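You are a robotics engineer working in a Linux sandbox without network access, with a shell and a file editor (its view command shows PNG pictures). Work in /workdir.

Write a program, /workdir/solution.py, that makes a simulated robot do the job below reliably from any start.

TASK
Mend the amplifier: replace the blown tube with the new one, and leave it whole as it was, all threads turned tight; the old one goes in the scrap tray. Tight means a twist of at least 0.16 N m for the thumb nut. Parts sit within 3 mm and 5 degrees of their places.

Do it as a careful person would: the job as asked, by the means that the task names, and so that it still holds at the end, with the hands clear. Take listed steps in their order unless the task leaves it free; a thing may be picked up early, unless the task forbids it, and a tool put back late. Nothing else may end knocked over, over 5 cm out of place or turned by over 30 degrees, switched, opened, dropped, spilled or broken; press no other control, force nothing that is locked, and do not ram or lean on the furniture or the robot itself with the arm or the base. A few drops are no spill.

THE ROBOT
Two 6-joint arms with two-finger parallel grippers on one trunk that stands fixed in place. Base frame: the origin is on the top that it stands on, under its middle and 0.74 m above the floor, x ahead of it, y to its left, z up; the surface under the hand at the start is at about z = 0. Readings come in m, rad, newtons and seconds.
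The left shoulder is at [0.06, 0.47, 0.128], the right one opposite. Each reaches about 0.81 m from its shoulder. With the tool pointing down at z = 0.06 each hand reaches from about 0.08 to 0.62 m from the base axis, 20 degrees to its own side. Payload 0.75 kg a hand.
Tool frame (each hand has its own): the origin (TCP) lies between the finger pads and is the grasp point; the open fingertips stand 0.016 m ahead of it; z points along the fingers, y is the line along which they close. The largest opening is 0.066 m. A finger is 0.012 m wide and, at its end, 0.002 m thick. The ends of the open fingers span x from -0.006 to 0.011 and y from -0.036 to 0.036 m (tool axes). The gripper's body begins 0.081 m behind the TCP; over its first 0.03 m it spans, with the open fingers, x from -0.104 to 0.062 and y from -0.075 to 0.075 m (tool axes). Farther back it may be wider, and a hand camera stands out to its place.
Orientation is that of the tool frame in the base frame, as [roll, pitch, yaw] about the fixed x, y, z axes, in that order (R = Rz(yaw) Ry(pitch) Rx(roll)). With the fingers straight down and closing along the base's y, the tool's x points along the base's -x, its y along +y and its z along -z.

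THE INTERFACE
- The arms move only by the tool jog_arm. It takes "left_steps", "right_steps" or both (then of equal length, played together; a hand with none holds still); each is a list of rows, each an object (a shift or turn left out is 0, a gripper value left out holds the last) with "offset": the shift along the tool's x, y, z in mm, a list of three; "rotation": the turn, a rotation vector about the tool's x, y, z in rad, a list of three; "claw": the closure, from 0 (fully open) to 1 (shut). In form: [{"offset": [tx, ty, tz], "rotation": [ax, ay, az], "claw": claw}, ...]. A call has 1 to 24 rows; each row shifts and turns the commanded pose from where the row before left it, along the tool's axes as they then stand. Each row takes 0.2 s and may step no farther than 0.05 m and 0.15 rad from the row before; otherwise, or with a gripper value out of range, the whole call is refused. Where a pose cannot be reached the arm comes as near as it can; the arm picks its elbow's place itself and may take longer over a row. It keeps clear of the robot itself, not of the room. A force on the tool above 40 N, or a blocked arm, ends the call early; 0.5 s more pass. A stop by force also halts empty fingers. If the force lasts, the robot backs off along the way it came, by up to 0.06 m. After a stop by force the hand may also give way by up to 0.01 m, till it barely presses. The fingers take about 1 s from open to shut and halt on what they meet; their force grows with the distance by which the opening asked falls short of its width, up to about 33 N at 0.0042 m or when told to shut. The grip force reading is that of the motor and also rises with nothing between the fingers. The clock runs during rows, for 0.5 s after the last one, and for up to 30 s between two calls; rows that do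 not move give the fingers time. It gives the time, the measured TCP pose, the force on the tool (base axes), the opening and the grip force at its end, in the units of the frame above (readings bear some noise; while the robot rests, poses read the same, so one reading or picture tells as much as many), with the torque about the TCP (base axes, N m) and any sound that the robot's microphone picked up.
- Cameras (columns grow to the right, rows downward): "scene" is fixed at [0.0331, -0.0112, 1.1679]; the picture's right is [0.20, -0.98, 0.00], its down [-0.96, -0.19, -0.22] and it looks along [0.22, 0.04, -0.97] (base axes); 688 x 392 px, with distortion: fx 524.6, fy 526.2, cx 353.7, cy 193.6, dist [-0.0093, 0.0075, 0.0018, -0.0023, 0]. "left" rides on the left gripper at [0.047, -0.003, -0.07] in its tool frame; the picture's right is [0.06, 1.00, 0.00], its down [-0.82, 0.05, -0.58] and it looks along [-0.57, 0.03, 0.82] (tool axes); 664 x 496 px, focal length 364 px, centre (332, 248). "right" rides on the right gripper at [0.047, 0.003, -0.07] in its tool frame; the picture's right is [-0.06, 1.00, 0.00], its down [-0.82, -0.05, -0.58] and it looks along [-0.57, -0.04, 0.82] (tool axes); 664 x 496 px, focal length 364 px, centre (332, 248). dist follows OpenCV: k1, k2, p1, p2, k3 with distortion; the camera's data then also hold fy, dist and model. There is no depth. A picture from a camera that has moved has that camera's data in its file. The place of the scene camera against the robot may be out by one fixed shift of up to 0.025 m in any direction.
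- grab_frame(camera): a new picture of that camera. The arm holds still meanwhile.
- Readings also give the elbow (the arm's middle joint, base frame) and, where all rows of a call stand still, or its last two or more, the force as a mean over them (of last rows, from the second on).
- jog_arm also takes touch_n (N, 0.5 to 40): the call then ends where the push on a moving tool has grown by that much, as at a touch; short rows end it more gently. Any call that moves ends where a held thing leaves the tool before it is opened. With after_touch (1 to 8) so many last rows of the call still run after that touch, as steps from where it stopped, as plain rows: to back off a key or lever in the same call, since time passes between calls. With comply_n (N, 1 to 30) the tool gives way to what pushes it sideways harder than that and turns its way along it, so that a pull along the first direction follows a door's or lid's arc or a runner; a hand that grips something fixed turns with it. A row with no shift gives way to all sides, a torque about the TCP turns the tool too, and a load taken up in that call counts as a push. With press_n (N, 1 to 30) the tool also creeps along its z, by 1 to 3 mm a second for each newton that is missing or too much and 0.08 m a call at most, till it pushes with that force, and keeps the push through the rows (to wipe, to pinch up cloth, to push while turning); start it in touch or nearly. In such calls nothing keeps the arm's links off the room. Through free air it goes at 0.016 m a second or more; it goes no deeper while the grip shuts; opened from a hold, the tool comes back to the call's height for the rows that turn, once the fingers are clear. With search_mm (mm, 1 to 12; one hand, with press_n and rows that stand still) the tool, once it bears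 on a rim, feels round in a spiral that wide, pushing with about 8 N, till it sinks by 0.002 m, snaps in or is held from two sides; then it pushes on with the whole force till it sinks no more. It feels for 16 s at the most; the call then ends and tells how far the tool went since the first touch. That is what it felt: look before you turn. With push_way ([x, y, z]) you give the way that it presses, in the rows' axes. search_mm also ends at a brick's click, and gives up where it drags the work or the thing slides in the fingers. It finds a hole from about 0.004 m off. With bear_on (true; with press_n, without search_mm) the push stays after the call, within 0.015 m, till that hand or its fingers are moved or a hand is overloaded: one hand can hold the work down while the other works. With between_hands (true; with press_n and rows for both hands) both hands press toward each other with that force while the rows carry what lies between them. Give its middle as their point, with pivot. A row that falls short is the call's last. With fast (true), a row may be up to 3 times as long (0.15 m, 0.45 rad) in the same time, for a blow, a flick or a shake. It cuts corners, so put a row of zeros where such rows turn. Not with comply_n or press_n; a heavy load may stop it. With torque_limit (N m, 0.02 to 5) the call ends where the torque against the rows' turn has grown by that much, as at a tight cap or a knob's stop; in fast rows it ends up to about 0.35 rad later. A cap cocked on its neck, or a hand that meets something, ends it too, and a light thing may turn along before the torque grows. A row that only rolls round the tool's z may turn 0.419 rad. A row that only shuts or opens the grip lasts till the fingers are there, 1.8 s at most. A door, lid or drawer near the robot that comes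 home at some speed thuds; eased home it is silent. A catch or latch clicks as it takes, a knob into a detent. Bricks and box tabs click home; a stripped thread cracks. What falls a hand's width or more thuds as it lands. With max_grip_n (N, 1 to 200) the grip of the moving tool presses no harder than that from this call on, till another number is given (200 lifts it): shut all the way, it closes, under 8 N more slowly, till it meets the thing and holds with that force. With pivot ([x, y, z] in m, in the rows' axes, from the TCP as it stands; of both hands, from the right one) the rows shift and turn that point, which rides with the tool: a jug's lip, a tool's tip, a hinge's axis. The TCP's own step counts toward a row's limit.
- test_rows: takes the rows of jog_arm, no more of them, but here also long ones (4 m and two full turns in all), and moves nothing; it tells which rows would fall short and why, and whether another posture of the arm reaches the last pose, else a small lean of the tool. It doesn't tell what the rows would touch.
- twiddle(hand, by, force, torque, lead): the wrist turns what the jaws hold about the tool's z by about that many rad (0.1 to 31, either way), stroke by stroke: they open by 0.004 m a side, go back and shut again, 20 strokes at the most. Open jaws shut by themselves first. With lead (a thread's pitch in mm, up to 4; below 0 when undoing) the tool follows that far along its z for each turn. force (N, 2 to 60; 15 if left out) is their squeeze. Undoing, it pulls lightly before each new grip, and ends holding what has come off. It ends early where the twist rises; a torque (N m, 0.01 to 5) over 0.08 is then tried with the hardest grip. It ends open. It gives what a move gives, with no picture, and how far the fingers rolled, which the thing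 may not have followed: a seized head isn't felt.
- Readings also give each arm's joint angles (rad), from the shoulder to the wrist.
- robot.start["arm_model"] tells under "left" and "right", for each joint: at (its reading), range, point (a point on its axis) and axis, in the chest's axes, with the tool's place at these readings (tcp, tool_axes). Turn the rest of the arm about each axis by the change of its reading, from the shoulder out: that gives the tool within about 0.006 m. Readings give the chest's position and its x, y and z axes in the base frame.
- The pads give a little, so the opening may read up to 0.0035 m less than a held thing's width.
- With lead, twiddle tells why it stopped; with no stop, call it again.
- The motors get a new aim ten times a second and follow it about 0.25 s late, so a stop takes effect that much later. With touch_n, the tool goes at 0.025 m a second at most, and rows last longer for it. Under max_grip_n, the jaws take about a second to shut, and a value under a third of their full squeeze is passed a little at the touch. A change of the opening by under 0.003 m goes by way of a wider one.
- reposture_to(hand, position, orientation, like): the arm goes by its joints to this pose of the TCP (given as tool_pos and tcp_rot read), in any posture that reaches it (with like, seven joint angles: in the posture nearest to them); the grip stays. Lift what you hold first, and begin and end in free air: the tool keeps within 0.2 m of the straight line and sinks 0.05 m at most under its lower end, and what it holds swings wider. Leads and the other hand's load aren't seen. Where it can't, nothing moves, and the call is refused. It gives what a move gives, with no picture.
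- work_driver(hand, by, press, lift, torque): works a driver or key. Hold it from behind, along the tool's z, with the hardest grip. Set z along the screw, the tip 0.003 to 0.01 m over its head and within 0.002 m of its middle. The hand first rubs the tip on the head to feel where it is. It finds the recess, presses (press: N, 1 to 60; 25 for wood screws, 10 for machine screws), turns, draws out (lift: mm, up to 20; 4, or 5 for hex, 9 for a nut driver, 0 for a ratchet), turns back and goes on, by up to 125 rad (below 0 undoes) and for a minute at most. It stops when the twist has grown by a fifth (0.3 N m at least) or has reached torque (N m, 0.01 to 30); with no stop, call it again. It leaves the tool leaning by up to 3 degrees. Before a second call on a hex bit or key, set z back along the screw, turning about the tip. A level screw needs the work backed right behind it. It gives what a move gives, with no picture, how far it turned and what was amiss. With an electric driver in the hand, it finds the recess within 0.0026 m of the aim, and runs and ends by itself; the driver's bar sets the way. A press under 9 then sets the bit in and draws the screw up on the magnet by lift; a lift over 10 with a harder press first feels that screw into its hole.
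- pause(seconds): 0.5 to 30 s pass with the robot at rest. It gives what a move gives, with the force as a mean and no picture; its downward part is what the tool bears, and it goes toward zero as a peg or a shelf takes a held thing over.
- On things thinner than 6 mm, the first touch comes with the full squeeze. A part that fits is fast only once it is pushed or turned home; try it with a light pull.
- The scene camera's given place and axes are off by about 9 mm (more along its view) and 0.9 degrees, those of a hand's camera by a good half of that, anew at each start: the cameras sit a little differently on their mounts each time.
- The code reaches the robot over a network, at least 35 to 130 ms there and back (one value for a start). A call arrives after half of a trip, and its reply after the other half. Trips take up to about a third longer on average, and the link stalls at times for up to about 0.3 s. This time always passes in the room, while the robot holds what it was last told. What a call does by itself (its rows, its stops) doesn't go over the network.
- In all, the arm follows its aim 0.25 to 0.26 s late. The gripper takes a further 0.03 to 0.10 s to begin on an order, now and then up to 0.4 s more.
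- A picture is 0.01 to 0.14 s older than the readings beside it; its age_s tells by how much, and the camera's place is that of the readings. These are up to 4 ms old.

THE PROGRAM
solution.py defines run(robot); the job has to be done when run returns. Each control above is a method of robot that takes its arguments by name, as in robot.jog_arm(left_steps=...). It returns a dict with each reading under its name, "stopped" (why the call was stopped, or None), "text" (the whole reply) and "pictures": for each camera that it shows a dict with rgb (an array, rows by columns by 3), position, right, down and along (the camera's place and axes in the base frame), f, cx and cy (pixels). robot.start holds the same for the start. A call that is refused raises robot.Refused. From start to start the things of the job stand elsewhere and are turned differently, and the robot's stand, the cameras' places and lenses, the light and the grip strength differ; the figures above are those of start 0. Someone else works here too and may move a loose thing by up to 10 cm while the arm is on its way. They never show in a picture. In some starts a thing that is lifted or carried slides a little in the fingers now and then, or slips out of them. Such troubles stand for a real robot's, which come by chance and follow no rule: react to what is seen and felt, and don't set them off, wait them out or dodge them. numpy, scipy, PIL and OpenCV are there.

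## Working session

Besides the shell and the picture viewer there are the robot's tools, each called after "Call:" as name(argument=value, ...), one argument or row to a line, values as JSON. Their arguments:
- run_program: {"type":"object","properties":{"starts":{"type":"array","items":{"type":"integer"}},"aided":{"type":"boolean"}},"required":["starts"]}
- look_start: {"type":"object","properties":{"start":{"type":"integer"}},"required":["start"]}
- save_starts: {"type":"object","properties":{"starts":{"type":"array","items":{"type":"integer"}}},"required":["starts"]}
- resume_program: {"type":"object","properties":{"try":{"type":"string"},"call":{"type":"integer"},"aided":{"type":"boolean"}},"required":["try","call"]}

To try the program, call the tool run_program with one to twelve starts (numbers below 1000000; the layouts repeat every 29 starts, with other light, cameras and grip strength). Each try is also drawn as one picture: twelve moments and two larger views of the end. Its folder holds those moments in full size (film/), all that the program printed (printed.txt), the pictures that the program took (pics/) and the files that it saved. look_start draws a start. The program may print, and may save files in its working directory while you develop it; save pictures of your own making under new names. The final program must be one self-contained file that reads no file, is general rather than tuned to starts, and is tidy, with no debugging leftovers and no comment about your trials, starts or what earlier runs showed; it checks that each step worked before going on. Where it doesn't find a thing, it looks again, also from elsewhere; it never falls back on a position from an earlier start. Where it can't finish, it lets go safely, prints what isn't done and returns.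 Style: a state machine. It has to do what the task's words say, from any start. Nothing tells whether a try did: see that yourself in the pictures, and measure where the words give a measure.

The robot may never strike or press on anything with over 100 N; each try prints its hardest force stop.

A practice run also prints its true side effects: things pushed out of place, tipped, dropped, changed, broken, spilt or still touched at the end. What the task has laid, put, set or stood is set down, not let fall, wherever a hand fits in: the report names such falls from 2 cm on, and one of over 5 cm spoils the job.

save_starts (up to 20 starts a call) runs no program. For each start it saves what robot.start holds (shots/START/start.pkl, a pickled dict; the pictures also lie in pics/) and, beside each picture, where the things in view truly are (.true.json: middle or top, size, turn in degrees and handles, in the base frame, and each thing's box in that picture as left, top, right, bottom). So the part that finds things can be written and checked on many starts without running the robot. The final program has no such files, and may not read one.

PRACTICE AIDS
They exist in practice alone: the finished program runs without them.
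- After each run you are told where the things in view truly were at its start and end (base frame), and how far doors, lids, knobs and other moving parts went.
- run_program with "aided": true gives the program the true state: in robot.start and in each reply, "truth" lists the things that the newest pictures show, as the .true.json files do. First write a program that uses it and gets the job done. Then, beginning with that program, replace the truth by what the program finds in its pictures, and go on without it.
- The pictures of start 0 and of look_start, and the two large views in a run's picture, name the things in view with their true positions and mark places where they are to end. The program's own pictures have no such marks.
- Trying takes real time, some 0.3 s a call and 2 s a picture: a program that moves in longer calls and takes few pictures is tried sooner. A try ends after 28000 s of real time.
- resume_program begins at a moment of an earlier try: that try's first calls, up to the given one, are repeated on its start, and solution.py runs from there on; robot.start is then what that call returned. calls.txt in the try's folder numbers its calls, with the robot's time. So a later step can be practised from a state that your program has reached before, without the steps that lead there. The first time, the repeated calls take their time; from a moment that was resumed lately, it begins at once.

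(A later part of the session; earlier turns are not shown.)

```bash
cd /workdir; cat src/30_vision*
```

```text
# ---------------------------------------------------------------- vision

def sample(image, pixels):
    pixels = pixels.astype(np.float32)
    return cv2.remap(image, pixels[..., 0], pixels[..., 1], cv2.INTER_LINEAR, borderMode=cv2.BORDER_REPLICATE)


def paint_hull(mask, pixels, margin):
    hull = cv2.convexHull(pixels.clip(-9000, 9000).round().astype(np.int32))
    cv2.fillConvexPoly(mask, hull, 1)
    cv2.polylines(mask, [hull], True, 1, max(1, 2 * margin))


class View:
    """A picture, its colour classes (0 to 1 a pixel) and its camera."""

    def __init__(self, picture):
        rgb, self.focal = np.ascontiguousarray(picture['rgb']), picture['f']
        self.centre = np.array([picture['cx'], picture['cy']]) - 0.5
        self.size = np.array(rgb.shape[1::-1])
        if 'dist' in picture:
            lens = np.array([[self.focal, 0, self.centre[0]], [0, picture['fy'], self.centre[1]], [0, 0, 1]])
            plain = lens.copy()
            plain[1, 1] = self.focal
            rgb = cv2.undistort(rgb, lens, np.array(picture['dist'], float), None, plain)
        axes = np.c_[picture['right'], picture['down'], picture['along']]
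        self.pose = frame(Rotation.from_matrix(axes).as_matrix(), picture['position'])
        self.image = cv2.GaussianBlur(rgb.astype(np.float32), (0, 0), 0.8)
        self.hidden = np.zeros(rgb.shape[:2], np.uint8)
        self.maps = self.classify()

    def hues(self):
        r, g, b = np.moveaxis(self.image + 6, 2, 0)
        return np.log(r / g), np.log(g / b), self.image.max(2)

    def balance(self):
        """Even out colour cast and brightness by the green table."""
        warm, gold, value = self.hues()
        table = self.image[(warm < 0) & (gold - warm > 0.3) & (value > 60)]
        if len(table) > 0.01 * value.size:
            self.image *= (TABLE_RGB / np.percentile(table, 70, axis=0)).clip(0.7, 1.4).astype(np.float32)

    def classify(self):
        glare = ramp(self.image[..., 0], 215, 240)
        self.balance()
        warm, gold, value = self.hues()
        green = ramp(gold - warm, 0.17, 0.33) * ramp(warm, -0.02, -0.1) * ramp(value, 22, 40)
        red = ramp(warm - gold, 0.1, 0.32) * ramp(gold, 0.4, 0.22)
        yellow = ramp(gold, 0.4, 0.7) * ramp(warm, -0.1, 0) * ramp(warm, 0.65, 0.5)
        grey = np.clip(1 - green - red - yellow, 0, 1)
        return dict(green=green, red=red, yellow=yellow, black=ramp(value, 70, 45),
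                    dark=grey * ramp(value, 125, 95), light=grey * ramp(value, 95, 125), grey=grey,
                    brass=np.maximum(ramp(gold, 0.4, 0.7) * ramp(warm, -0.15, -0.05), glare),
                    crimson=ramp(warm - 1.5 * gold, 0.3, 0.6))

    def pixels(self, points):
        """Pixels of points that are given in the camera's frame."""
        return points[..., :2] / np.maximum(points[..., 2:], 1e-3) * self.focal + self.centre

    def project(self, points):
        return self.pixels(apply(inv(self.pose), points))

    def shows(self, pixels, margin=4):
        inside = ((pixels > margin) & (pixels < self.size - 1 - margin)).all(-1)
        column, row = np.moveaxis(np.clip(pixels, 0, self.size - 1).astype(int), -1, 0)
        return inside & (self.hidden[row, column] < 0.5)

    def on_plane(self, pixel, height):
        ray = self.pose[:3, :3] @ np.r_[(pixel - self.centre) / self.focal, 1]
        return self.pose[:3, 3] + ray * (height - self.pose[2, 3]) / min(ray[2], -1e-3)

    def cover(self, solids, margin):
        """The part of the picture that these solids cover."""
        mask, back = np.zeros_like(self.hidden), inv(self.pose)
        for solid in solids:
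            seen = apply(back, solid.points)
            if seen[:, 2].min() > 0:
                paint_hull(mask, self.pixels(seen), margin)
        return mask

    def outline(self, camera, solids, others=(), keep=None):
        """Visible outline points, normals and colours; camera is the pose in the solids' frame."""
        eye = camera[:3, 3]
        gaps = [np.clip(0.25 * s.size / norm(s.middle - eye), 2 / self.focal, 6 / self.focal) for s in solids]
        parts = [(*s.outline(eye, gaps[k]), k) for k, s in enumerate(solids) if s.colour]
        points, normals = (np.vstack([part[i] for part in parts]) for i in (0, 1))
        owner = np.concatenate([np.full(len(part[0]), part[2]) for part in parts])
        colours = np.array([s.colour or '' for s in solids])[owner]
        seen = apply(inv(camera), points)
        good = (seen[:, 2] > 0.01) & self.shows(self.pixels(seen))
        if keep:
            good &= keep(points)
        aside = normals * seen[:, 2:] * 3 / self.focal
        near, rays = eye + (points - eye) * 0.985, unit(points - eye)
        for k, solid in enumerate([*solids, *others]):
            way = solid.middle - eye
            i = np.flatnonzero(good & (owner != k) & (way @ way - (rays @ way) ** 2 < (solid.size + 0.008) ** 2))
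            if len(i):
                alike = (colours[i] == solid.colour) | (solid.colour is None)
                good[i] = ~(solid.blocks(eye, near[i] - aside[i]) | solid.blocks(eye, near[i] + aside[i])
                            | alike & solid.blocks(eye, points[i] + aside[i], 9))
        return points[good], normals[good], colours[good]

    def merits(self, solids, pose, shifts, others=()):
        """How well the colours end at the solids' outline for each shift, summed; and its length."""
        camera = inv(pose) @ self.pose
        points, normals, colours = self.outline(camera, solids, placed(others, inv(pose)))
        if not len(points):
            return np.zeros(len(shifts)), 0
        moved = self.project(apply(pose, points)[:, None] + shifts)
        aside = 2.5 * unit((normals @ camera[:3, :3])[:, None, :2])
        return (self.classes_at(moved - aside, colours) - self.classes_at(moved + aside, colours)).sum(0), len(points)

    def classes_at(self, pixels, colours):
        """Each row of pixels looked up in the map of that row's colour."""
        found = np.zeros(pixels.shape[:2], np.float32)
        for colour in set(colours):
            found[colours == colour] = sample(self.maps[colour], pixels[colours == colour])
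        return found

    def find_edges(self, pixels, ways, colours, reach):
        """How far along ways each colour ends, in pixels, and whether it does so within reach."""
        across = ways[:, None, ::-1] * [1, -1]

        def shades_along(line):
            return sum(sample(self.image, line + across * a) for a in (-1.5, 0, 1.5)) / 3

        def fall(values, half):
            kernel = np.r_[np.ones(half), 0, -np.ones(half)].astype(np.float32) / half
            return cv2.filter2D(values, -1, kernel[None])[:, 4:-4]

        steps = np.arange(-reach - 4, reach + 5.0)
        line, steps = pixels[:, None] + ways[:, None] * steps[:, None], steps[4:-4]
        sharpness = norm(fall(np.log(shades_along(line) + 12), 2), axis=2)
        drop = fall(self.classes_at(line, colours), 4) + 0.8 * sharpness / (sharpness + 0.25)
        best = (drop - 0.25 * abs(steps) / reach).argmax(1)
        offset = steps[best]
        for _ in range(2):
            shades = shades_along(pixels[:, None] + ways[:, None] * (offset[:, None] + np.arange(-3, 3.1, 0.5))[..., None])
            outer = shades[:, -2:].mean(1, keepdims=True)
            change = shades[:, :2].mean(1, keepdims=True) - outer
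            contrast = (change ** 2).sum(2) + 1e-6
            offset = offset + 6.5 * ((((shades - outer) * change).sum(2) / contrast).clip(0, 1).mean(1) - 0.5)
        return offset, (drop[np.arange(len(best)), best] > 0.5) & (contrast[:, 0] > 10 ** 2)


class Fit:
    """Fits unknowns x (prior: zero mean, covariance cov) so that outlines meet the pictures' edges.

    camera(view, x) is the camera's pose in the frame of the solids.  The results are x, cov,
    count (outline points that lie on an edge) and score (their share).
    """

    def __init__(self, views, solids, camera, cov, others=(), keep=None, tries=3):
        self.views, self.solids, self.camera, self.others, self.keep = views, solids, camera, others, keep
        values, vectors = np.linalg.eigh(cov)
        self.root = vectors * np.sqrt(values.clip(0))
        results = [self.refine(start) for start in self.starts(tries)]
        self.score, self.count, white, information = max(results, key=lambda r: r[0] - 0.002 * r[2] @ r[2])
        self.x, self.cov = self.root @ white, self.root @ inv(information) @ self.root.T

    def linearise(self, view, white):
        """Outline pixels, their normals and colours, and how they move with the whitened unknowns."""
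        x = self.root @ white
        camera = self.camera(view, x)
        back = inv(camera)
        moves = np.array([back @ self.camera(view, x + 1e-5 * e) for e in np.eye(len(x))])
        moves = np.c_[moves[:, 2, 1], moves[:, 0, 2], moves[:, 1, 0], moves[:, :3, 3]].T / 1e-5 @ self.root
        points, normals, colours = view.outline(camera, self.solids, self.others, self.keep)
        seen = apply(back, points)
        flow = -np.cross(moves[:3].T, seen[:, None]) - moves[3:].T
        depth = seen[:, None, 2:]
        flow = (flow[..., :2] - flow[..., 2:] * seen[:, None, :2] / depth) * view.focal / depth
        return view.pixels(seen), unit((normals @ camera[:3, :3])[:, :2]), colours, flow

    def starts(self, tries):
        """The most promising of many draws from the prior."""
        draws = np.random.default_rng(0).normal(0, 1.2, (2500, self.root.shape[1]))
        draws[0] = 0
        merit, widest = -0.002 * (draws ** 2).sum(1) * 6 / draws.shape[1], 0.0
        for view in self.views:
            pixels, ways, colours, flow = self.linearise(view, draws[0])
            if len(pixels):
                spread = math.sqrt((flow ** 2).sum((1, 2)).mean() / 2)
                widest = max(widest, spread)
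                moved = pixels[:, None] + np.einsum('kn,pnc->pkc', draws, flow, optimize=True)
                for band in (2, np.clip(spread / 3, 3, 9)):
                    aside = ways[:, None] * band
                    drop = view.classes_at(moved - aside, colours) - view.classes_at(moved + aside, colours)
                    merit += drop.mean(0) / len(self.views)
        return draws[:1] if widest < 2 else draws[np.argsort(-merit)[:tries]]

    def refine(self, white):
        for reach in (10, 7, 4, 3, 3):
            offsets, slopes, total = [np.zeros(0)], [np.zeros((0, len(white)))], 0
            for view in self.views:
                pixels, ways, colours, flow = self.linearise(view, white)
                total += len(pixels)
                if len(pixels):
                    offset, found = view.find_edges(pixels, ways, colours, reach)
                    offsets.append(offset[found])
                    slopes.append((flow * ways[:, None]).sum(2)[found])
            misses, slopes = np.concatenate(offsets), np.vstack(slopes)
            scale = max(1.0, reach / 2.5)
            for _ in range(4):
                weight = 0.5 / (1 + (misses / scale) ** 2) ** 2 / scale ** 2
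                information = slopes.T @ (slopes * weight[:, None]) + np.eye(len(white))
                change = np.linalg.solve(information, slopes.T @ (weight * misses) - white)
                white, misses = white + change, misses - slopes @ change
        count = int((abs(misses) < 1.5).sum())
        return count / max(total, 10), count, white, information


def fit_thing(views, solids, guess, turns, shifts, others=(), axes=None, tries=3):
    """Fit a pose.  turns (degrees) and shifts (mm) are the guess's spreads, upright or in these axes."""
    axes = frame(None, guess[:3, 3]) if axes is None else axes
    rest, spread = inv(axes) @ guess, np.r_[np.multiply(turns, DEG), np.multiply(shifts, MM)]
    fit = Fit(views, solids, lambda view, x: inv(axes @ step_pose(x) @ rest) @ view.pose, np.diag(spread ** 2),
              placed(others, inv(guess)), tries=tries)
    fit.pose = axes @ step_pose(fit.x) @ rest
    fit.merit = merits(views, solids, fit.pose, np.zeros((1, 3)), others)[0]
    return fit


def merits(views, solids, pose, shifts, others=()):
    sums, lengths = zip(*(view.merits(solids, pose, shifts, others) for view in views))
    return sum(sums) / (sum(lengths) + 8)


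def blobs(mask, least):
    """(area, middle) of the mask's patches, the largest first."""
    _, _, stats, middles = cv2.connectedComponentsWithStats(mask.astype(np.uint8))
    order = np.argsort(-stats[1:, 4]) + 1
    return [(stats[k, 4], middles[k]) for k in order if stats[k, 4] >= least]


def table_grid(xs, ys, pitch, height=0.0):
    x, y = np.meshgrid(np.arange(*xs, pitch), np.arange(*ys, pitch), indexing='ij')
    return np.stack([x, y, np.full_like(x, height)], -1)


def find_amplifier(view, solids):
    """The fit of the amplifier in one picture, or None."""
    spots = table_grid((0, 0.65), (-0.6, 0.6), 0.008, DECK).reshape(-1, 3)
    spots = spots[view.shows(view.project(spots))]
    if len(spots) < 10:
        return None
    spread = 0.06 * view.focal / np.median(norm(spots - view.pose[:3, 3], axis=1))
    redness = sample(cv2.GaussianBlur(view.maps['crimson'], (0, 0), spread), view.project(spots)[None])[0]
    spots = spots[np.argsort(-redness)[:1500]]
    guesses = []
    for yaw in circle(48):
        pose = flat_pose(*(spots[0] - 0.04 * level(yaw))[:2], yaw)
        merit = merits([view], solids, pose, spots - spots[0])
        guesses.append((merit.max(), shifted(pose, spots[merit.argmax()] - spots[0])))
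    guesses.sort(key=lambda guess: -guess[0])
    fits = [fit_thing([view], solids, pose, (0.5, 0.5, 4), (8, 8, 3), tries=1) for _, pose in guesses[:5]]
    return max((fit for fit in fits if fit.score > 0.35 and fit.count > 22), key=lambda fit: fit.count, default=None)
```

```bash
cd /workdir; cat src/40_arm*
```

```text
# ---------------------------------------------------------------- arms

LIGHT, FIRM, HARD = 10, 20, 200     # grip limits in N


class Calibration:
    """A Kalman filter over the amplifier's place, the arms' joint errors and the cameras' errors."""

    OFFSET, SLACK, MOUNT = slice(0, 6), slice(6, 12), slice(12, 18)
    SLACK_SPREAD = np.array([0.15, 0.1, 0.1, 0.25, 0.25, 0.25]) * DEG
    DRIFT = np.array([0.05, 0.15, 0.2, 0.3, 0.3, 0.1]) * DEG

    def __init__(self):
        arm = np.r_[np.full(6, 2 * DEG), self.SLACK_SPREAD, np.full(3, 0.35 * DEG), 4 * MM, 4 * MM, 8 * MM]
        scene = np.r_[np.full(3, 0.7 * DEG), 8 * MM, 8 * MM, 16 * MM]
        self.x = np.zeros(45)
        self.cov = np.diag(np.r_[np.zeros(3), arm, arm, scene] ** 2)
        self.index = dict(left=np.arange(3, 21), right=np.arange(21, 39), scene=np.arange(39, 45))

    @property
    def amplifier(self):
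        return flat_pose(*self.x[:3])

    def set_amplifier(self, pose, spread):
        self.x[:3] = *pose[:2, 3], bearing(pose[:3, 0])
        self.cov[:3, :3] += np.diag([spread, spread, 3 * spread]) ** 2

    def age(self, side, travel):
        """Let the joint errors wander over this much joint travel."""
        slack, offset = self.index[side][self.SLACK], self.index[side][self.OFFSET]
        kept = np.exp(-0.1 - abs(travel) / 0.03)
        self.x[slack] *= kept
        self.cov[slack] *= kept[:, None]
        self.cov[:, slack] *= kept
        self.cov[slack, slack] += self.SLACK_SPREAD ** 2 * (1 - kept ** 2)
        self.cov[offset, offset] += self.DRIFT ** 2 * min(norm(travel[:5]), 1.5)

    def update(self, view, solids, camera, least_score, **options):
        fit = Fit([view], solids, lambda _, x: camera(self.x + x), self.cov, **options)
        good = fit.score >= least_score and fit.count >= 20
        if good:
            self.x, self.cov = self.x + fit.x, fit.cov
        return good


class Lag:
    """Learns how far each joint trails its command: by a sag, and by friction along its way."""

    FRICTION = np.array([2.5, 7.5, 6.5, 3.0, 3.5, 2.5]) * 1e-3

    def __init__(self):
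        self.x = np.c_[np.zeros(6), self.FRICTION]
        self.cov = np.array([np.diag([5e-3, 0.4 * friction]) ** 2 for friction in self.FRICTION])

    def lead(self, way):
        return self.x[:, 0] + self.x[:, 1] * way

    def doubt(self, spread):
        self.cov[:, 0, 0] += spread ** 2

    def learn(self, way, travel, lag):
        self.doubt(1e-3 + 0.02 * min(norm(travel), 0.4))
        for k in np.flatnonzero(abs(way) == 1):
            slope = np.array([1, way[k]])
            noise = 1.2e-3 + 0.02 * min(norm(travel), 0.3)
            gain = self.cov[k] @ slope / (slope @ self.cov[k] @ slope + noise ** 2)
            self.x[k] += gain * np.clip(lag[k] - slope @ self.x[k], -0.025, 0.025)
            self.cov[k] -= np.outer(gain, slope @ self.cov[k])
        self.x = self.x.clip([-0.07, 0], [0.07, 0.03])


class Arm:
    """One arm: its kinematics, its moves and its camera."""

    UPPER, ELBOW_SET, FOREARM, HAND = 0.3, 0.05955, 0.3, 0.1997
    LOWEST = np.array([-3.05, -1.81, 0.5, -3.05, 0.1, -3.05])
    HIGHEST = np.array([3.05, 1.22, 3.1, 3.05, 2.199, 3.05])
    WIDEST = 66 * MM

    def __init__(self, robot, side, calibration):
        self.robot, self.side, self.calibration = robot, side, calibration
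        start = robot.start
        self.shoulder = np.add(start['chest position'], start['arm_model'][side]['point'][1]).round(3)
        mirror = 1 if side == 'left' else -1
        axes = [[0.06 * mirror, -0.8165, -0.5742], [0.9982, 0.049 * mirror, 0.0345 * mirror], [0, -0.5752, 0.818]]
        self.stated_mount = frame(Rotation.from_matrix(axes).as_matrix(), (0.0473, -0.003 * mirror, -0.069))
        self.signs = np.array([-mirror, 1, 1, -mirror, 1, -mirror])
        self.note(start)
        self.aim = self.joints.copy()
        self.lag = Lag()
        self.joints_at_picture = self.joints
        self.held = None

    # ---- kinematics

    def forward(self, q):
        base = turn(UP * q[0])
        upper, fore = base @ turn([0, q[1], 0]), base @ turn([0, q[1] + q[2], 0])
        tool = fore @ turn(UP * q[3]) @ turn([0, q[4], 0]) @ turn(UP * q[5])
        wrist = self.shoulder + upper @ [self.ELBOW_SET, 0, self.UPPER] + fore[:, 2] * self.FOREARM
        return frame(tool, wrist + tool[:, 2] * self.HAND)

    def links(self, q):
        """Where the shoulder, the elbow and the wrist are."""
        elbow = self.shoulder + turn(UP * q[0]) @ turn([0, q[1], 0]) @ [self.ELBOW_SET, 0, self.UPPER]
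        return np.array([self.shoulder, elbow, apply(self.forward(q), (0, 0, -self.HAND))])

    def solids(self):
        """The whole arm as it stands."""
        shoulder, elbow, wrist = self.links(self.joints + self.offsets()) / MM
        return (placed(GRIPPER + finger_solids(self.width, None, whole=True), self.pose)
                + [lathe([(110, 0), (50, 150)], None, shoulder[:2], 8), rod(shoulder, elbow, 55), rod(elbow, wrist, 40)])

    def inverse(self, pose):
        """Joint angles, elbow up; out of reach the elbow comes out straight."""
        wrist = pose[:3, 3] - self.HAND * pose[:3, 2] - self.shoulder
        out, span, upper = norm(wrist[:2]), norm(wrist), math.hypot(self.UPPER, self.ELBOW_SET)
        bend = math.acos(np.clip((upper ** 2 + span ** 2 - self.FOREARM ** 2) / (2 * upper * span), -1, 1))
        lift = math.atan2(out, wrist[2]) - bend
        fore = math.atan2(out - upper * math.sin(lift), wrist[2] - upper * math.cos(lift))
        lift -= math.atan2(self.ELBOW_SET, self.UPPER)
        m = (turn(UP * bearing(wrist)) @ turn([0, fore, 0])).T @ pose[:3, :3]
        return np.array([bearing(wrist), lift, fore - lift, math.atan2(m[1, 2], m[0, 2]),
                         math.acos(np.clip(m[2, 2], -1, 1)), math.atan2(m[2, 1], -m[2, 0])])

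    def errors(self, x=None):
        return (self.calibration.x if x is None else x)[self.calibration.index[self.side]]

    def offsets(self, x=None):
        return self.errors(x)[Calibration.OFFSET] + self.errors(x)[Calibration.SLACK]

    def mount(self, x=None):
        return self.stated_mount @ step_pose(self.errors(x)[Calibration.MOUNT])

    @property
    def pose(self):
        return self.forward(self.joints + self.offsets())

    def leeway(self, pose):
        """How far, in rad, the nearest joint is from its limit; below zero out of reach."""
        q = self.inverse(pose) - self.offsets()
        return min((q - self.LOWEST).min(), (self.HIGHEST - q).min())

    def outward(self, point):
        return bearing(np.subtract(point[:2], self.shoulder[:2]))

    def leaned(self, pose):
        """The pose, with the fingers leaned away from the shoulder as far as its reach needs."""
        axis = level(self.outward(pose[:3, 3]) - math.pi / 2)
        for lean in np.arange(0, 60) * DEG:
            result = swung(pose, axis * lean, pose[:3, 3])
            q = self.inverse(result) - self.offsets()
            if q[2] > self.LOWEST[2] and q[4] < self.HIGHEST[4] - 0.03:
                return result
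        raise Trouble(f'the {self.side} hand cannot reach {pose[:3, 3].round(3)}')

    # ---- moves

    def note(self, reply):
        self.reply = reply
        self.joints = np.delete(reply[f'{self.side}_joint angles'], 2) * self.signs
        self.width = reply[f'{self.side}_width']
        self.force = np.array(reply[f'{self.side}_force'])
        self.torque = np.array(reply[f'{self.side}_ft_torque'])

    def lose_aim(self):
        """The robot has changed the commanded pose by itself: take it to be where the arm is."""
        self.aim = self.joints.copy()
        self.lag.x[:, 0] = 0
        self.lag.doubt(0.01)

    def play(self, rows, may_stop=False, **options):
        """Play rows.  A stop is a trouble unless it is awaited, and so is an emptied hand."""
        for first in range(0, len(rows), 24):
            self.note(self.robot.jog_arm(**{f'{self.side}_steps': rows[first:first + 24]}, **options))
            if self.reply['stopped'] or 'press_n' in options:
                self.lose_aim()
            if self.held and self.width < 0.4 * self.held.WIDTH:
                thing = self.held
                thing.hand_to(None)
                thing.sure = False
                raise Trouble(f'the {thing.name} left the fingers')
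            if self.reply['stopped'] and not may_stop:
                raise Trouble(f'the {self.side} hand was stopped: {self.reply["stopped"]}')

    def between(self, first, last, pace, spin=0.14):
        """Poses on the straight way between two sets of joint angles; the wrist rolls as it must."""
        ends = []
        for q in (first, last):
            pose = self.forward(q)
            lean, heading = split(pose, -UP)
            ends.append(np.r_[pose[:3, 3], lean, q[0] - q[5] + wrap(heading - q[0] + q[5])])
        change = ends[1] - ends[0]
        count = max(1, math.ceil(norm(change[:3]) / pace), math.ceil((norm(change[3:6]) + abs(change[6])) / spin))
        return [frame(turn(s[3:6]), s[:3]) @ hand_pose((0, 0, 0), s[6]) for s in np.linspace(*ends, count + 1)]

    def rows_to(self, aim, pace=0.035):
        way, self.aim = self.between(self.aim, aim, pace), aim
        steps = [pose_step(inv(a) @ b) for a, b in zip(way, way[1:])]
        return [dict(offset=(s[3:] / MM).tolist(), rotation=s[:3].tolist()) for s in steps]

    def roll_rows(self, angle, spin=0.418):
        count = max(1, math.ceil(abs(angle) / spin))
        self.aim = self.aim + [0, 0, 0, 0, 0, angle]
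        return [dict(rotation=[0.0, 0.0, float(angle / count)])] * count

    def move(self, pose, pace=0.035, free=True, **options):
        """Go straight to a pose, leading each joint by its lag, which a free move also learns."""
        goal = self.inverse(pose) - self.offsets()
        travel = goal - self.joints
        way = np.sign(travel) * (abs(travel) > 1.0e-3)
        ahead = goal + self.lag.lead(way)
        self.play(self.rows_to(ahead, pace) + [{}] + self.rows_to(goal + self.lag.lead(0.3 * way)), **options)
        if free:
            self.lag.learn(way, travel, ahead - self.joints)

    def miss(self, pose, point=(0, 0, 0)):
        """From where a point of the tool is to where it would be at this pose."""
        return apply(pose, point) - apply(self.pose, point)

    def settle(self, pose, within=0.8 * MM, point=(0, 0, 0), tries=4):
        """Move slowly in free air till a point of the tool is in place; heights count half."""
        for _ in range(tries):
            self.move(pose, 0.012)
            if norm(self.miss(pose, point) * [1, 1, 0.5]) < within:
                break

    def relax(self):
        """Stop pushing on whatever the hand touches."""
        self.play(self.rows_to(self.joints + self.lag.lead(0)))

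    def lower(self, pose, depth):
        """Go down from a pose in small steps till something bears the hand."""
        for down in np.arange(2.5 * MM, depth, 2.5 * MM):
            before, goal = self.pose[2, 3], raised(pose, -down)
            self.move(goal, 4 * MM, free=False)
            if self.miss(goal)[2] < -2 * MM and before - self.pose[2, 3] < 1.5 * MM and self.force[2] > 3:
                break
        self.relax()

    def rise(self, height, pace=0.015):
        self.move(self.leaned(raised(self.pose, height)), pace)

    def opening(self, width):
        return dict(claw=float(np.clip(1 - width / self.WIDEST, 0, 1)))

    def open(self, width=WIDEST):
        if self.held:
            self.held.hand_to(None)
        self.play([self.opening(width)])

    def grip(self):
        self.play([dict(claw=1.0), {}], max_grip_n=HARD)

    def stroke(self, back, angle, squeeze, **options):
        """Open a little, roll back, shut on the nut and roll it by an angle."""
        rows = [self.opening(Nut.OPENING)] + self.roll_rows(back) + [{}, dict(claw=1.0)] + self.roll_rows(angle)
        self.play(rows, max_grip_n=squeeze, **options)

    # ---- camera

    def view_of(self, picture):
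        view = View(picture)
        self.calibration.age(self.side, self.joints - self.joints_at_picture)
        self.joints_at_picture = self.joints
        view.pose = self.pose @ self.mount()
        return view

    def see_fingers(self, view):
        """Learn the camera's place on the hand from the fingers' outlines."""
        def keep(points):
            return points[:, 2] > np.where(points[:, 0] < 0, -22 * MM, -12 * MM)
        return self.calibration.update(view, finger_solids(self.width), self.mount, 0.65, keep=keep)
```

```bash
cd /workdir; cat src/50_things* src/60_bench*
```

```text
# ---------------------------------------------------------------- loose things

def tipped(angles, count):
    return [turn(level(way) * angle * DEG) for angle in angles for way in circle(count)]


def tilt_of(grasp):
    return math.atan2(-grasp[2, 0], -grasp[2, 2])


def heading_of(grasp):
    return wrap(bearing(grasp[:3, 1]) - math.pi / 2)


class Thing:
    """A loose thing.  Its pose is kept in the frame of the hand that holds it, else of the amplifier."""

    COLOUR, LEAST_SCORE, SIGHT = 'grey', 0.5, 0.19
    RESTS = [np.eye(3)]

    def __init__(self, name, solids, arm, seat=None, seated=True):
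        self.name, self.solids, self.arm, self.seat = name, solids, arm, seat
        self.points = filling(solids)
        self.middle = (self.points.min(0) + self.points.max(0)) / 2
        self.local, self.sure = (seat, True) if seated else (None, False)
        self.holder = None

    @property
    def parent(self):
        return self.holder.pose if self.holder else self.arm.calibration.amplifier

    @property
    def pose(self):
        return self.parent @ self.local

    @pose.setter
    def pose(self, pose):
        self.local = inv(self.parent) @ pose

    @property
    def centre(self):
        return apply(self.pose, self.middle)

    @property
    def upright(self):
        return self.pose[2, 2] > math.cos(10 * DEG)

    def hand_to(self, arm):
        pose = self.pose
        if self.holder:
            self.holder.held = None
        self.holder, self.pose = arm, pose
        if arm:
            arm.held = self

    def offset(self, goal):
        """How far the foot is beside, and how far above, a pose in the amplifier's frame."""
        foot = self.points[self.points[:, 2] < 1 * MM]
        gaps = apply(self.pose, foot) - apply(self.arm.calibration.amplifier @ goal, foot)
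        return norm(gaps.mean(0)[:2]), gaps[:, 2].max()

    def near_seat(self, beside, above):
        return self.sure and self.upright and all(np.less(self.offset(self.seat), (beside, above)))

    def obstacle(self):
        return placed(self.solids, self.pose)

    def seat_for(self, grasp):
        """Its place in the amplifier if it can be fitted with this grasp, else None."""
        return self.seat

    def study(self, views, moved):
        """Read from the pictures what its outline does not tell."""

    @staticmethod
    def headings(pose, count):
        """Headings, in a round thing's frame, at which the fingers close level."""
        steepest = bearing(pose[2]) if abs(pose[2, 2]) < math.cos(5 * DEG) else 0.0
        return [h for h in steepest + circle(count) if abs(pose[2, :3] @ level(h + math.pi / 2)) < 0.1]


class Nut(Thing):
    COLOUR, LEAST_SCORE, WIDTH, OPENING, ROOM, ENTRY = 'brass', 0.55, 23 * MM, 34 * MM, 7 * MM, 16 * MM
    RESTS = [np.eye(3)] + tipped((90,), 12) + tipped((180,), 1)
    turns, tight = THREAD_TURNS, True

    @property
    def seated(self):
        return self.near_seat(3.5 * MM, 9 * MM)

    @property
    def done(self):
        return self.tight

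    @staticmethod
    def grasp(heading, tilt):
        return hand_pose((0, 0, 11.5 * MM), heading, tilt * DEG) @ frame(None, (0, 0, -11 * MM))

    def grasps(self, pose):
        return [(abs(tilt - 15) / 20, self.grasp(heading, tilt))
                for heading in self.headings(pose, 24) for tilt in (15, 22, 0, 35, 50)]

    def seat_for(self, grasp):
        return spun(self.seat, -heading_of(grasp)) if 6 * DEG < tilt_of(grasp) < 30 * DEG else None


class Tube(Thing):
    LEAST_SCORE, WIDTH, OPENING, ROOM, ENTRY = 0.42, 28 * MM, 46 * MM, 35 * MM, 16 * MM
    RESTS = [np.eye(3)] + tipped((30,), 12) + tipped((90,), 24)
    marked = True

    @property
    def seated(self):
        return self.near_seat(3.5 * MM, 4 * MM)

    @property
    def done(self):
        return self.near_seat(2.5 * MM, 3 * MM) and self.marked and abs(split(self.local)[1]) < 3.5 * DEG

    def grasps(self, pose):
        """Grasps on the glass; the best one is along it, with the camera on the stripe's side."""
        found = []
        for heading in self.headings(pose, 24):
            found.append((1.5 * abs(wrap(heading)), hand_pose((0, 0, 66 * MM), heading) @ frame(None, (-2 * MM, 0, 0))))
            found += [(5 + abs(tilt) / 40 + 0.5 * (tilt < 0),
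                       hand_pose((0, 0, 58 * MM), heading, tilt * DEG) @ frame(None, (-3 * MM, 0, -7 * MM)))
                      for tilt in (15, 30, 45, 60, -15, -30, -45, -55)]
        return found

    def seat_for(self, grasp):
        suits = self.marked and abs(tilt_of(grasp)) < 12 * DEG and abs(heading_of(grasp)) < 50 * DEG
        return self.seat if suits else None

    def study(self, views, moved):
        """Turn the pose about its axis so that the red stripe is where the pictures show it."""
        self.marked &= not moved
        angles = circle(180)
        normals = -np.array([level(a) for a in angles])
        points = normals[:, None] * 15.8 * MM + UP * np.array([18, 21, 24])[:, None] * MM
        for view in views:
            eye = apply(inv(self.pose), view.pose[:3, 3])
            pixels = view.project(apply(self.pose, points))
            sight = eye - points[:, 1]
            facing = ((unit(sight[:, :2]) * normals[:, :2]).sum(1) > 0.3) & ((unit(sight) * normals).sum(1) > 0.08)
            r, g, _ = np.moveaxis(sample(view.image, pixels).mean(1) + 10, 1, 0)
            red = np.log(r / g)
            ridge = (red - np.maximum(np.roll(red, 7), np.roll(red, -7))) * (facing & view.shows(pixels).all(1))
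            if ridge.max() > 0.18 and norm(eye) < 0.35:
                weights = (ridge - ridge.max() / 2).clip(0) * (abs(wrap(angles - angles[ridge.argmax()])) < 0.2)
                self.pose, self.marked = spun(self.pose, bearing(-weights @ normals)), True


class Cage(Thing):
    COLOUR, WIDTH, OPENING, ROOM, ENTRY = 'dark', 6.3 * MM, 36 * MM, 45 * MM, 16 * MM
    RESTS, SIGHT = [turn(UP * yaw / 2) for yaw in circle(18)], 0.3

    @property
    def seated(self):
        return self.near_seat(3.5 * MM, 3.5 * MM)

    done = seated

    def offset(self, goal):
        holes = np.array([(0, STUD_Y, 0), (0, -STUD_Y, 0)])
        gaps = apply(self.pose, holes) - apply(self.arm.calibration.amplifier @ goal, holes)
        return norm(gaps[:, :2], axis=1).max(), gaps[:, 2].max()

    def grasps(self, pose):
        return [(0, hand_pose((0, 0, 124 * MM), math.pi / 2))]


class Tray(Thing):
    COLOUR = 'yellow'
    RESTS, SIGHT = Cage.RESTS, 0.26

    def obstacle(self):
        return placed(TRAY_WALLS, self.pose)

    def holds(self, thing):
        return thing.sure and not thing.holder and all(abs(apply(inv(self.pose), thing.centre)) < (0.055, 0.035, 0.052))


# ---------------------------------------------------------------- the bench

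class TableMap:
    """Where the table was seen bare, and where the leaflets stand."""

    PITCH = 2.5 * MM

    def __init__(self):
        self.grid = table_grid((-0.15, 0.7), (-0.7, 0.7), self.PITCH)
        self.bare, self.ever_bare, self.paper = np.zeros((3, *self.grid.shape[:2]), bool)

    def cells(self, points):
        return (points[..., :2] - self.grid[0, 0, :2]) / self.PITCH

    def read(self, layer, points):
        row, column = np.moveaxis(self.cells(points).round().clip(0, np.subtract(layer.shape, 1)).astype(int), -1, 0)
        return layer[row, column]

    def cover(self, solids, eye=100 * UP, margin=0):
        """The cells that these solids hide from an eye."""
        mask = np.zeros(self.bare.shape, np.uint8)
        for solid in solids:
            shadow = eye + (solid.points - eye) * eye[2] / np.maximum(eye[2] - solid.points[:, 2:], 0.02)
            paint_hull(mask, self.cells(shadow)[:, ::-1], margin + round(solid.radius / self.PITCH))
        return mask > 0

    def room(self, free):
        """Each cell's distance from the nearest one that is not free."""
        return cv2.distanceTransform(free.astype(np.uint8), cv2.DIST_L2, 5) * self.PITCH

    def note(self, view, solids):
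        eye, pixels = view.pose[:3, 3], view.project(self.grid)
        seen = view.shows(pixels) & (norm(self.grid - eye, axis=-1) < 3 * eye[2])
        green = seen & (sample(view.maps['green'], pixels) > 0.5)
        seen &= ~self.cover(solids, eye, 3)
        self.bare = green | self.bare & ~seen
        self.ever_bare |= green
        self.paper |= seen & (sample(view.maps['light'], pixels) > 0.5)

    def leaflet_room(self):
        paper = (self.paper & ~self.ever_bare).astype(np.float32)
        return self.room(cv2.GaussianBlur(paper, (0, 0), 0.02 / self.PITCH) < 0.55)


@functools.lru_cache
def hand_points(millimetres):
    return filling(finger_solids(millimetres * MM, whole=True), 0.01), filling(GRIPPER, 0.022)


class Bench:
    """What is known of the things on the table, and the looks that keep it true."""

    def __init__(self, robot):
        self.robot, self.calibration, self.table = robot, Calibration(), TableMap()
        self.arms = self.left, self.right = [Arm(robot, side, self.calibration) for side in ('left', 'right')]
        self.nuts = [Nut(f'{arm.side} thumb nut', NUT, arm, NUT_SEATS[arm.side]) for arm in self.arms]
        self.cage = Cage('cage', CAGE, self.right, CAGE_SEAT)
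        self.old = Tube('blown tube', OLD_TUBE, self.right, TUBE_SEAT)
        self.new = Tube('new tube', NEW_TUBE, self.right, TUBE_SEAT, seated=False)
        self.tray = Tray('scrap tray', TRAY, self.left, seated=False)
        self.things = [*self.nuts, self.cage, self.old, self.new, self.tray]

    @property
    def amplifier(self):
        return self.calibration.amplifier

    def other(self, arm):
        return self.left if arm is self.right else self.right

    # ---- solids

    def fitted(self):
        """The loose things that now count as parts of the amplifier."""
        return [thing for thing in (*self.nuts, self.cage)
                if thing.seated and not thing.holder and (thing is self.cage or thing.tight)]

    def landmarks(self, without=None):
        """The amplifier as it now is, in its own frame."""
        parts = [solid for thing in self.fitted() if thing is not without for solid in placed(thing.solids, thing.local)]
        studs = [solid for nut in self.nuts if not nut.seated for solid in placed(STUD, nut.seat)]
        return CHASSIS + ([] if self.cage.near_seat(0.02, 0.03) else UNDER_CAGE) + studs + parts

    def loose(self, without=None):
        left_out = [without, *self.fitted()]
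        if self.cage.near_seat(0.02, 0.03):
            left_out += [tube for tube in (self.old, self.new) if tube.seated]
        return [solid for thing in self.things if thing not in left_out and thing.local is not None
                for solid in thing.obstacle()]

    def solids(self, without=None):
        return placed(self.landmarks(without), self.amplifier) + TRUNK + self.loose(without)

    def floor(self, point):
        return DECK * (CHASSIS[0].distance(apply(inv(self.amplifier), point * [1, 1, 0] + UP * DECK / 2)) < 0)

    # ---- looks

    def align(self, view, camera):
        """Correct the calibration by the amplifier's outline; camera(x) is the camera's pose."""
        others = placed(TRUNK + self.loose(), inv(self.amplifier))
        view.exact = self.calibration.update(
            view, self.landmarks(), lambda x: inv(flat_pose(*x[:3])) @ camera(x), 0.5, others=others)
        view.pose = camera(self.calibration.x)

    def look(self, arm):
        view = arm.view_of(self.robot.grab_frame(camera=arm.side)['pictures'][arm.side])
        view.hidden = (view.cover(placed(finger_solids(arm.width, whole=True), arm.pose), 4)
                       | view.cover(self.other(arm).solids(), 4))
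        self.align(view, lambda x: arm.forward(arm.joints + arm.offsets(x)) @ arm.mount(x))
        self.table.note(view, self.solids() + self.other(arm).solids())
        return view

    def overview(self, first=False):
        """A picture of the scene camera.  The amplifier is sought anew if it is not where it was."""
        view = View(self.robot.grab_frame(camera='scene')['pictures']['scene'])
        stated, arms = view.pose, self.left.solids() + self.right.solids()

        def camera(x):
            return stated @ step_pose(x[self.calibration.index['scene']])

        view.pose = camera(self.calibration.x)
        view.hidden, view.exact = view.cover(arms, 5), False
        if first:
            self.calibration.update(view, TRUNK, camera, 0.55)
            view.pose = camera(self.calibration.x)
        else:
            self.align(view, camera)
        fit = None if view.exact else find_amplifier(view, self.landmarks())
        if fit:
            self.calibration.set_amplifier(fit.pose, 0.012)
            self.align(view, camera)
        if view.exact and not first:
            self.table.note(view, self.solids() + arms)
        return view

    def guesses(self, thing, views, others):
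        """Poses in which the thing would explain patches of its colour, the likeliest first."""
        warm = ('brass', 'yellow')
        alike = [s for s in others if s.colour != 'red' and (s.colour in warm) == (thing.COLOUR in warm)]
        size = norm(thing.points - thing.middle, axis=1).max()
        shifts = table_grid((-0.5, 0.51), (-0.5, 0.51), 1 / 16).reshape(-1, 3) * size
        found = []
        for view in views:
            mask = (view.maps[thing.COLOUR] > 0.5) & (view.hidden + view.cover(alike, 2) == 0)
            mask = cv2.morphologyEx(mask.astype(np.uint8), cv2.MORPH_OPEN, np.ones((3, 3)))
            for (area, pixel), floor in itertools.product(blobs(mask, 12)[:30], (0, DECK)):
                at = view.on_plane(pixel, floor + thing.middle[2])
                share = area * (norm(at - view.pose[:3, 3]) / size / view.focal) ** 2
                if not (0.15 < share < 4 and -0.15 < at[0] < 0.62 and abs(at[1]) < 0.62):
                    continue
                near = [s for s in others if s.distance(at) < size + 0.1]
                for rest in thing.RESTS:
                    height = floor + (rest @ thing.middle)[2] - (thing.points @ rest[2]).min()
                    centre = view.on_plane(pixel, height)
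                    borne = self.floor(centre + shifts) == floor
                    if borne.any():
                        pose = frame(rest, centre - rest @ thing.middle)
                        merit = merits(views, thing.solids, pose, shifts[borne], near)
                        found.append((merit.max() + 0.05 * (rest[2, 2] > 0.99), shifted(pose, shifts[borne][merit.argmax()])))
        return [pose for merit, pose in sorted(found, key=lambda guess: -guess[0])[:6] if merit > 0.2]

    def locate(self, thing, views, anywhere=True):
        """Find a thing at rest near where it was, else anywhere in the pictures."""
        others = self.solids(thing)

        def best(guesses):
            fits = []
            for guess in guesses:
                standing = guess[2, 2] > math.cos(10 * DEG)
                if standing:
                    guess = flat_pose(*guess[:2, 3], split(guess)[1], guess[2, 3])
                fit = fit_thing(views, thing.solids, guess, (1, 1, 4) if standing else (6, 6, 8), (4, 4, 2), others)
                if fit.score > thing.LEAST_SCORE and fit.merit > 0.2 and fit.count >= 12:
                    fits.append((fit.score + fit.merit + 0.1 * standing, fit))
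            return max(fits, key=lambda entry: entry[0], default=(0, None))[1]

        near = best([] if thing.local is None else [thing.pose])
        fit = near or anywhere and best(self.guesses(thing, views, others))
        if fit:
            thing.pose = fit.pose
            thing.study(views, moved=not near)
        return bool(fit)

    def gauge(self, thing, views):
        """Measure how a held thing sits in the fingers."""
        for wide in (1, 2.5):
            fit = fit_thing(views, thing.solids, thing.pose, np.multiply((2, 4, 2), wide),
                            np.multiply((2.5, 0.7, 2.5), wide), self.solids(thing), thing.holder.pose)
            if fit.score > thing.LEAST_SCORE and fit.count >= 12:
                thing.pose = fit.pose
                thing.study(views[:1], moved=False)
                return True
        return False

    # ---- room

    def clearance(self, arm, without=None, width=None, load=None, alone=False):
        """A function that tells, for a pose of the hand, how far the arm stays from all else."""
        solids = self.solids(without) + ([] if alone else self.other(arm).solids())
        fingers, body = hand_points(round((width or arm.width) / MM))
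        tips = np.vstack([fingers, apply(load.local, load.points)]) if load else fingers
        allowance = np.r_[np.full(len(tips), 6 * MM), np.zeros(len(body)), np.full(6, -0.04)]
        ground = np.r_[np.zeros(len(tips)), np.full(len(body) + 6, 0.02)]
        leaflets = self.table.leaflet_room()

        def room(pose):
            points = np.vstack([apply(pose, tips), apply(pose, body), np.linspace(*arm.links(arm.inverse(pose))[1:], 6)])
            least = np.minimum(points[:, 2] - ground, np.maximum(self.table.read(leaflets, points), points[:, 2] - 0.27))
            for solid in solids:
                near = ((points - solid.middle) ** 2).sum(1) < (solid.size + 0.07) ** 2
                least[near] = np.minimum(least[near], solid.distance(points[near]))
            return (least + allowance).min()
        return room

    def spots(self, thing):
        """Poses in which a held thing can stand free on the table or the deck, the handiest first."""
        table, (body, *rest) = self.table, self.solids(thing)
        deck = table.room(table.cover([body])) > 4 * MM
        room = table.room((table.bare & ~table.cover([body], margin=1) | deck) & ~table.cover(rest))
        stride, yaws = (6, circle(12)) if thing is self.cage else (2, [0.0])
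        cells = table.grid[::stride, ::stride][room[::stride, ::stride] > 0.015]
        cells[:, 2] = self.floor(cells)
        reaches = [norm(cells[:, :2] - arm.shoulder[:2], axis=1) for arm in (thing.arm, thing.holder)]
        effort = (norm(cells - thing.pose[:3, 3], axis=1) + 0.5 * reaches[0] * (thing is self.cage)
                  + 3 * sum(abs(reach - reach.clip(0.22, 0.53)) for reach in reaches) * (thing not in self.nuts))
        costs = []
        for yaw in yaws:
            least = table.read(room, cells[:, None] + apply(flat_pose(0, 0, yaw), thing.points)).min(1)
            costs.append(np.where(least > 7 * MM, effort + 0.05 * abs(yaw) - 0.25 * ramp(least, 0, thing.ROOM), np.inf))
        costs = np.array(costs)
        for _ in range(50):
            if not np.isfinite(costs).any():
                return
            k, i = np.unravel_index(costs.argmin(), costs.shape)
            yield flat_pose(*cells[i, :2], yaws[k], cells[i, 2])
            costs[k, norm(cells - cells[i], axis=1) < 0.015] = np.inf
```

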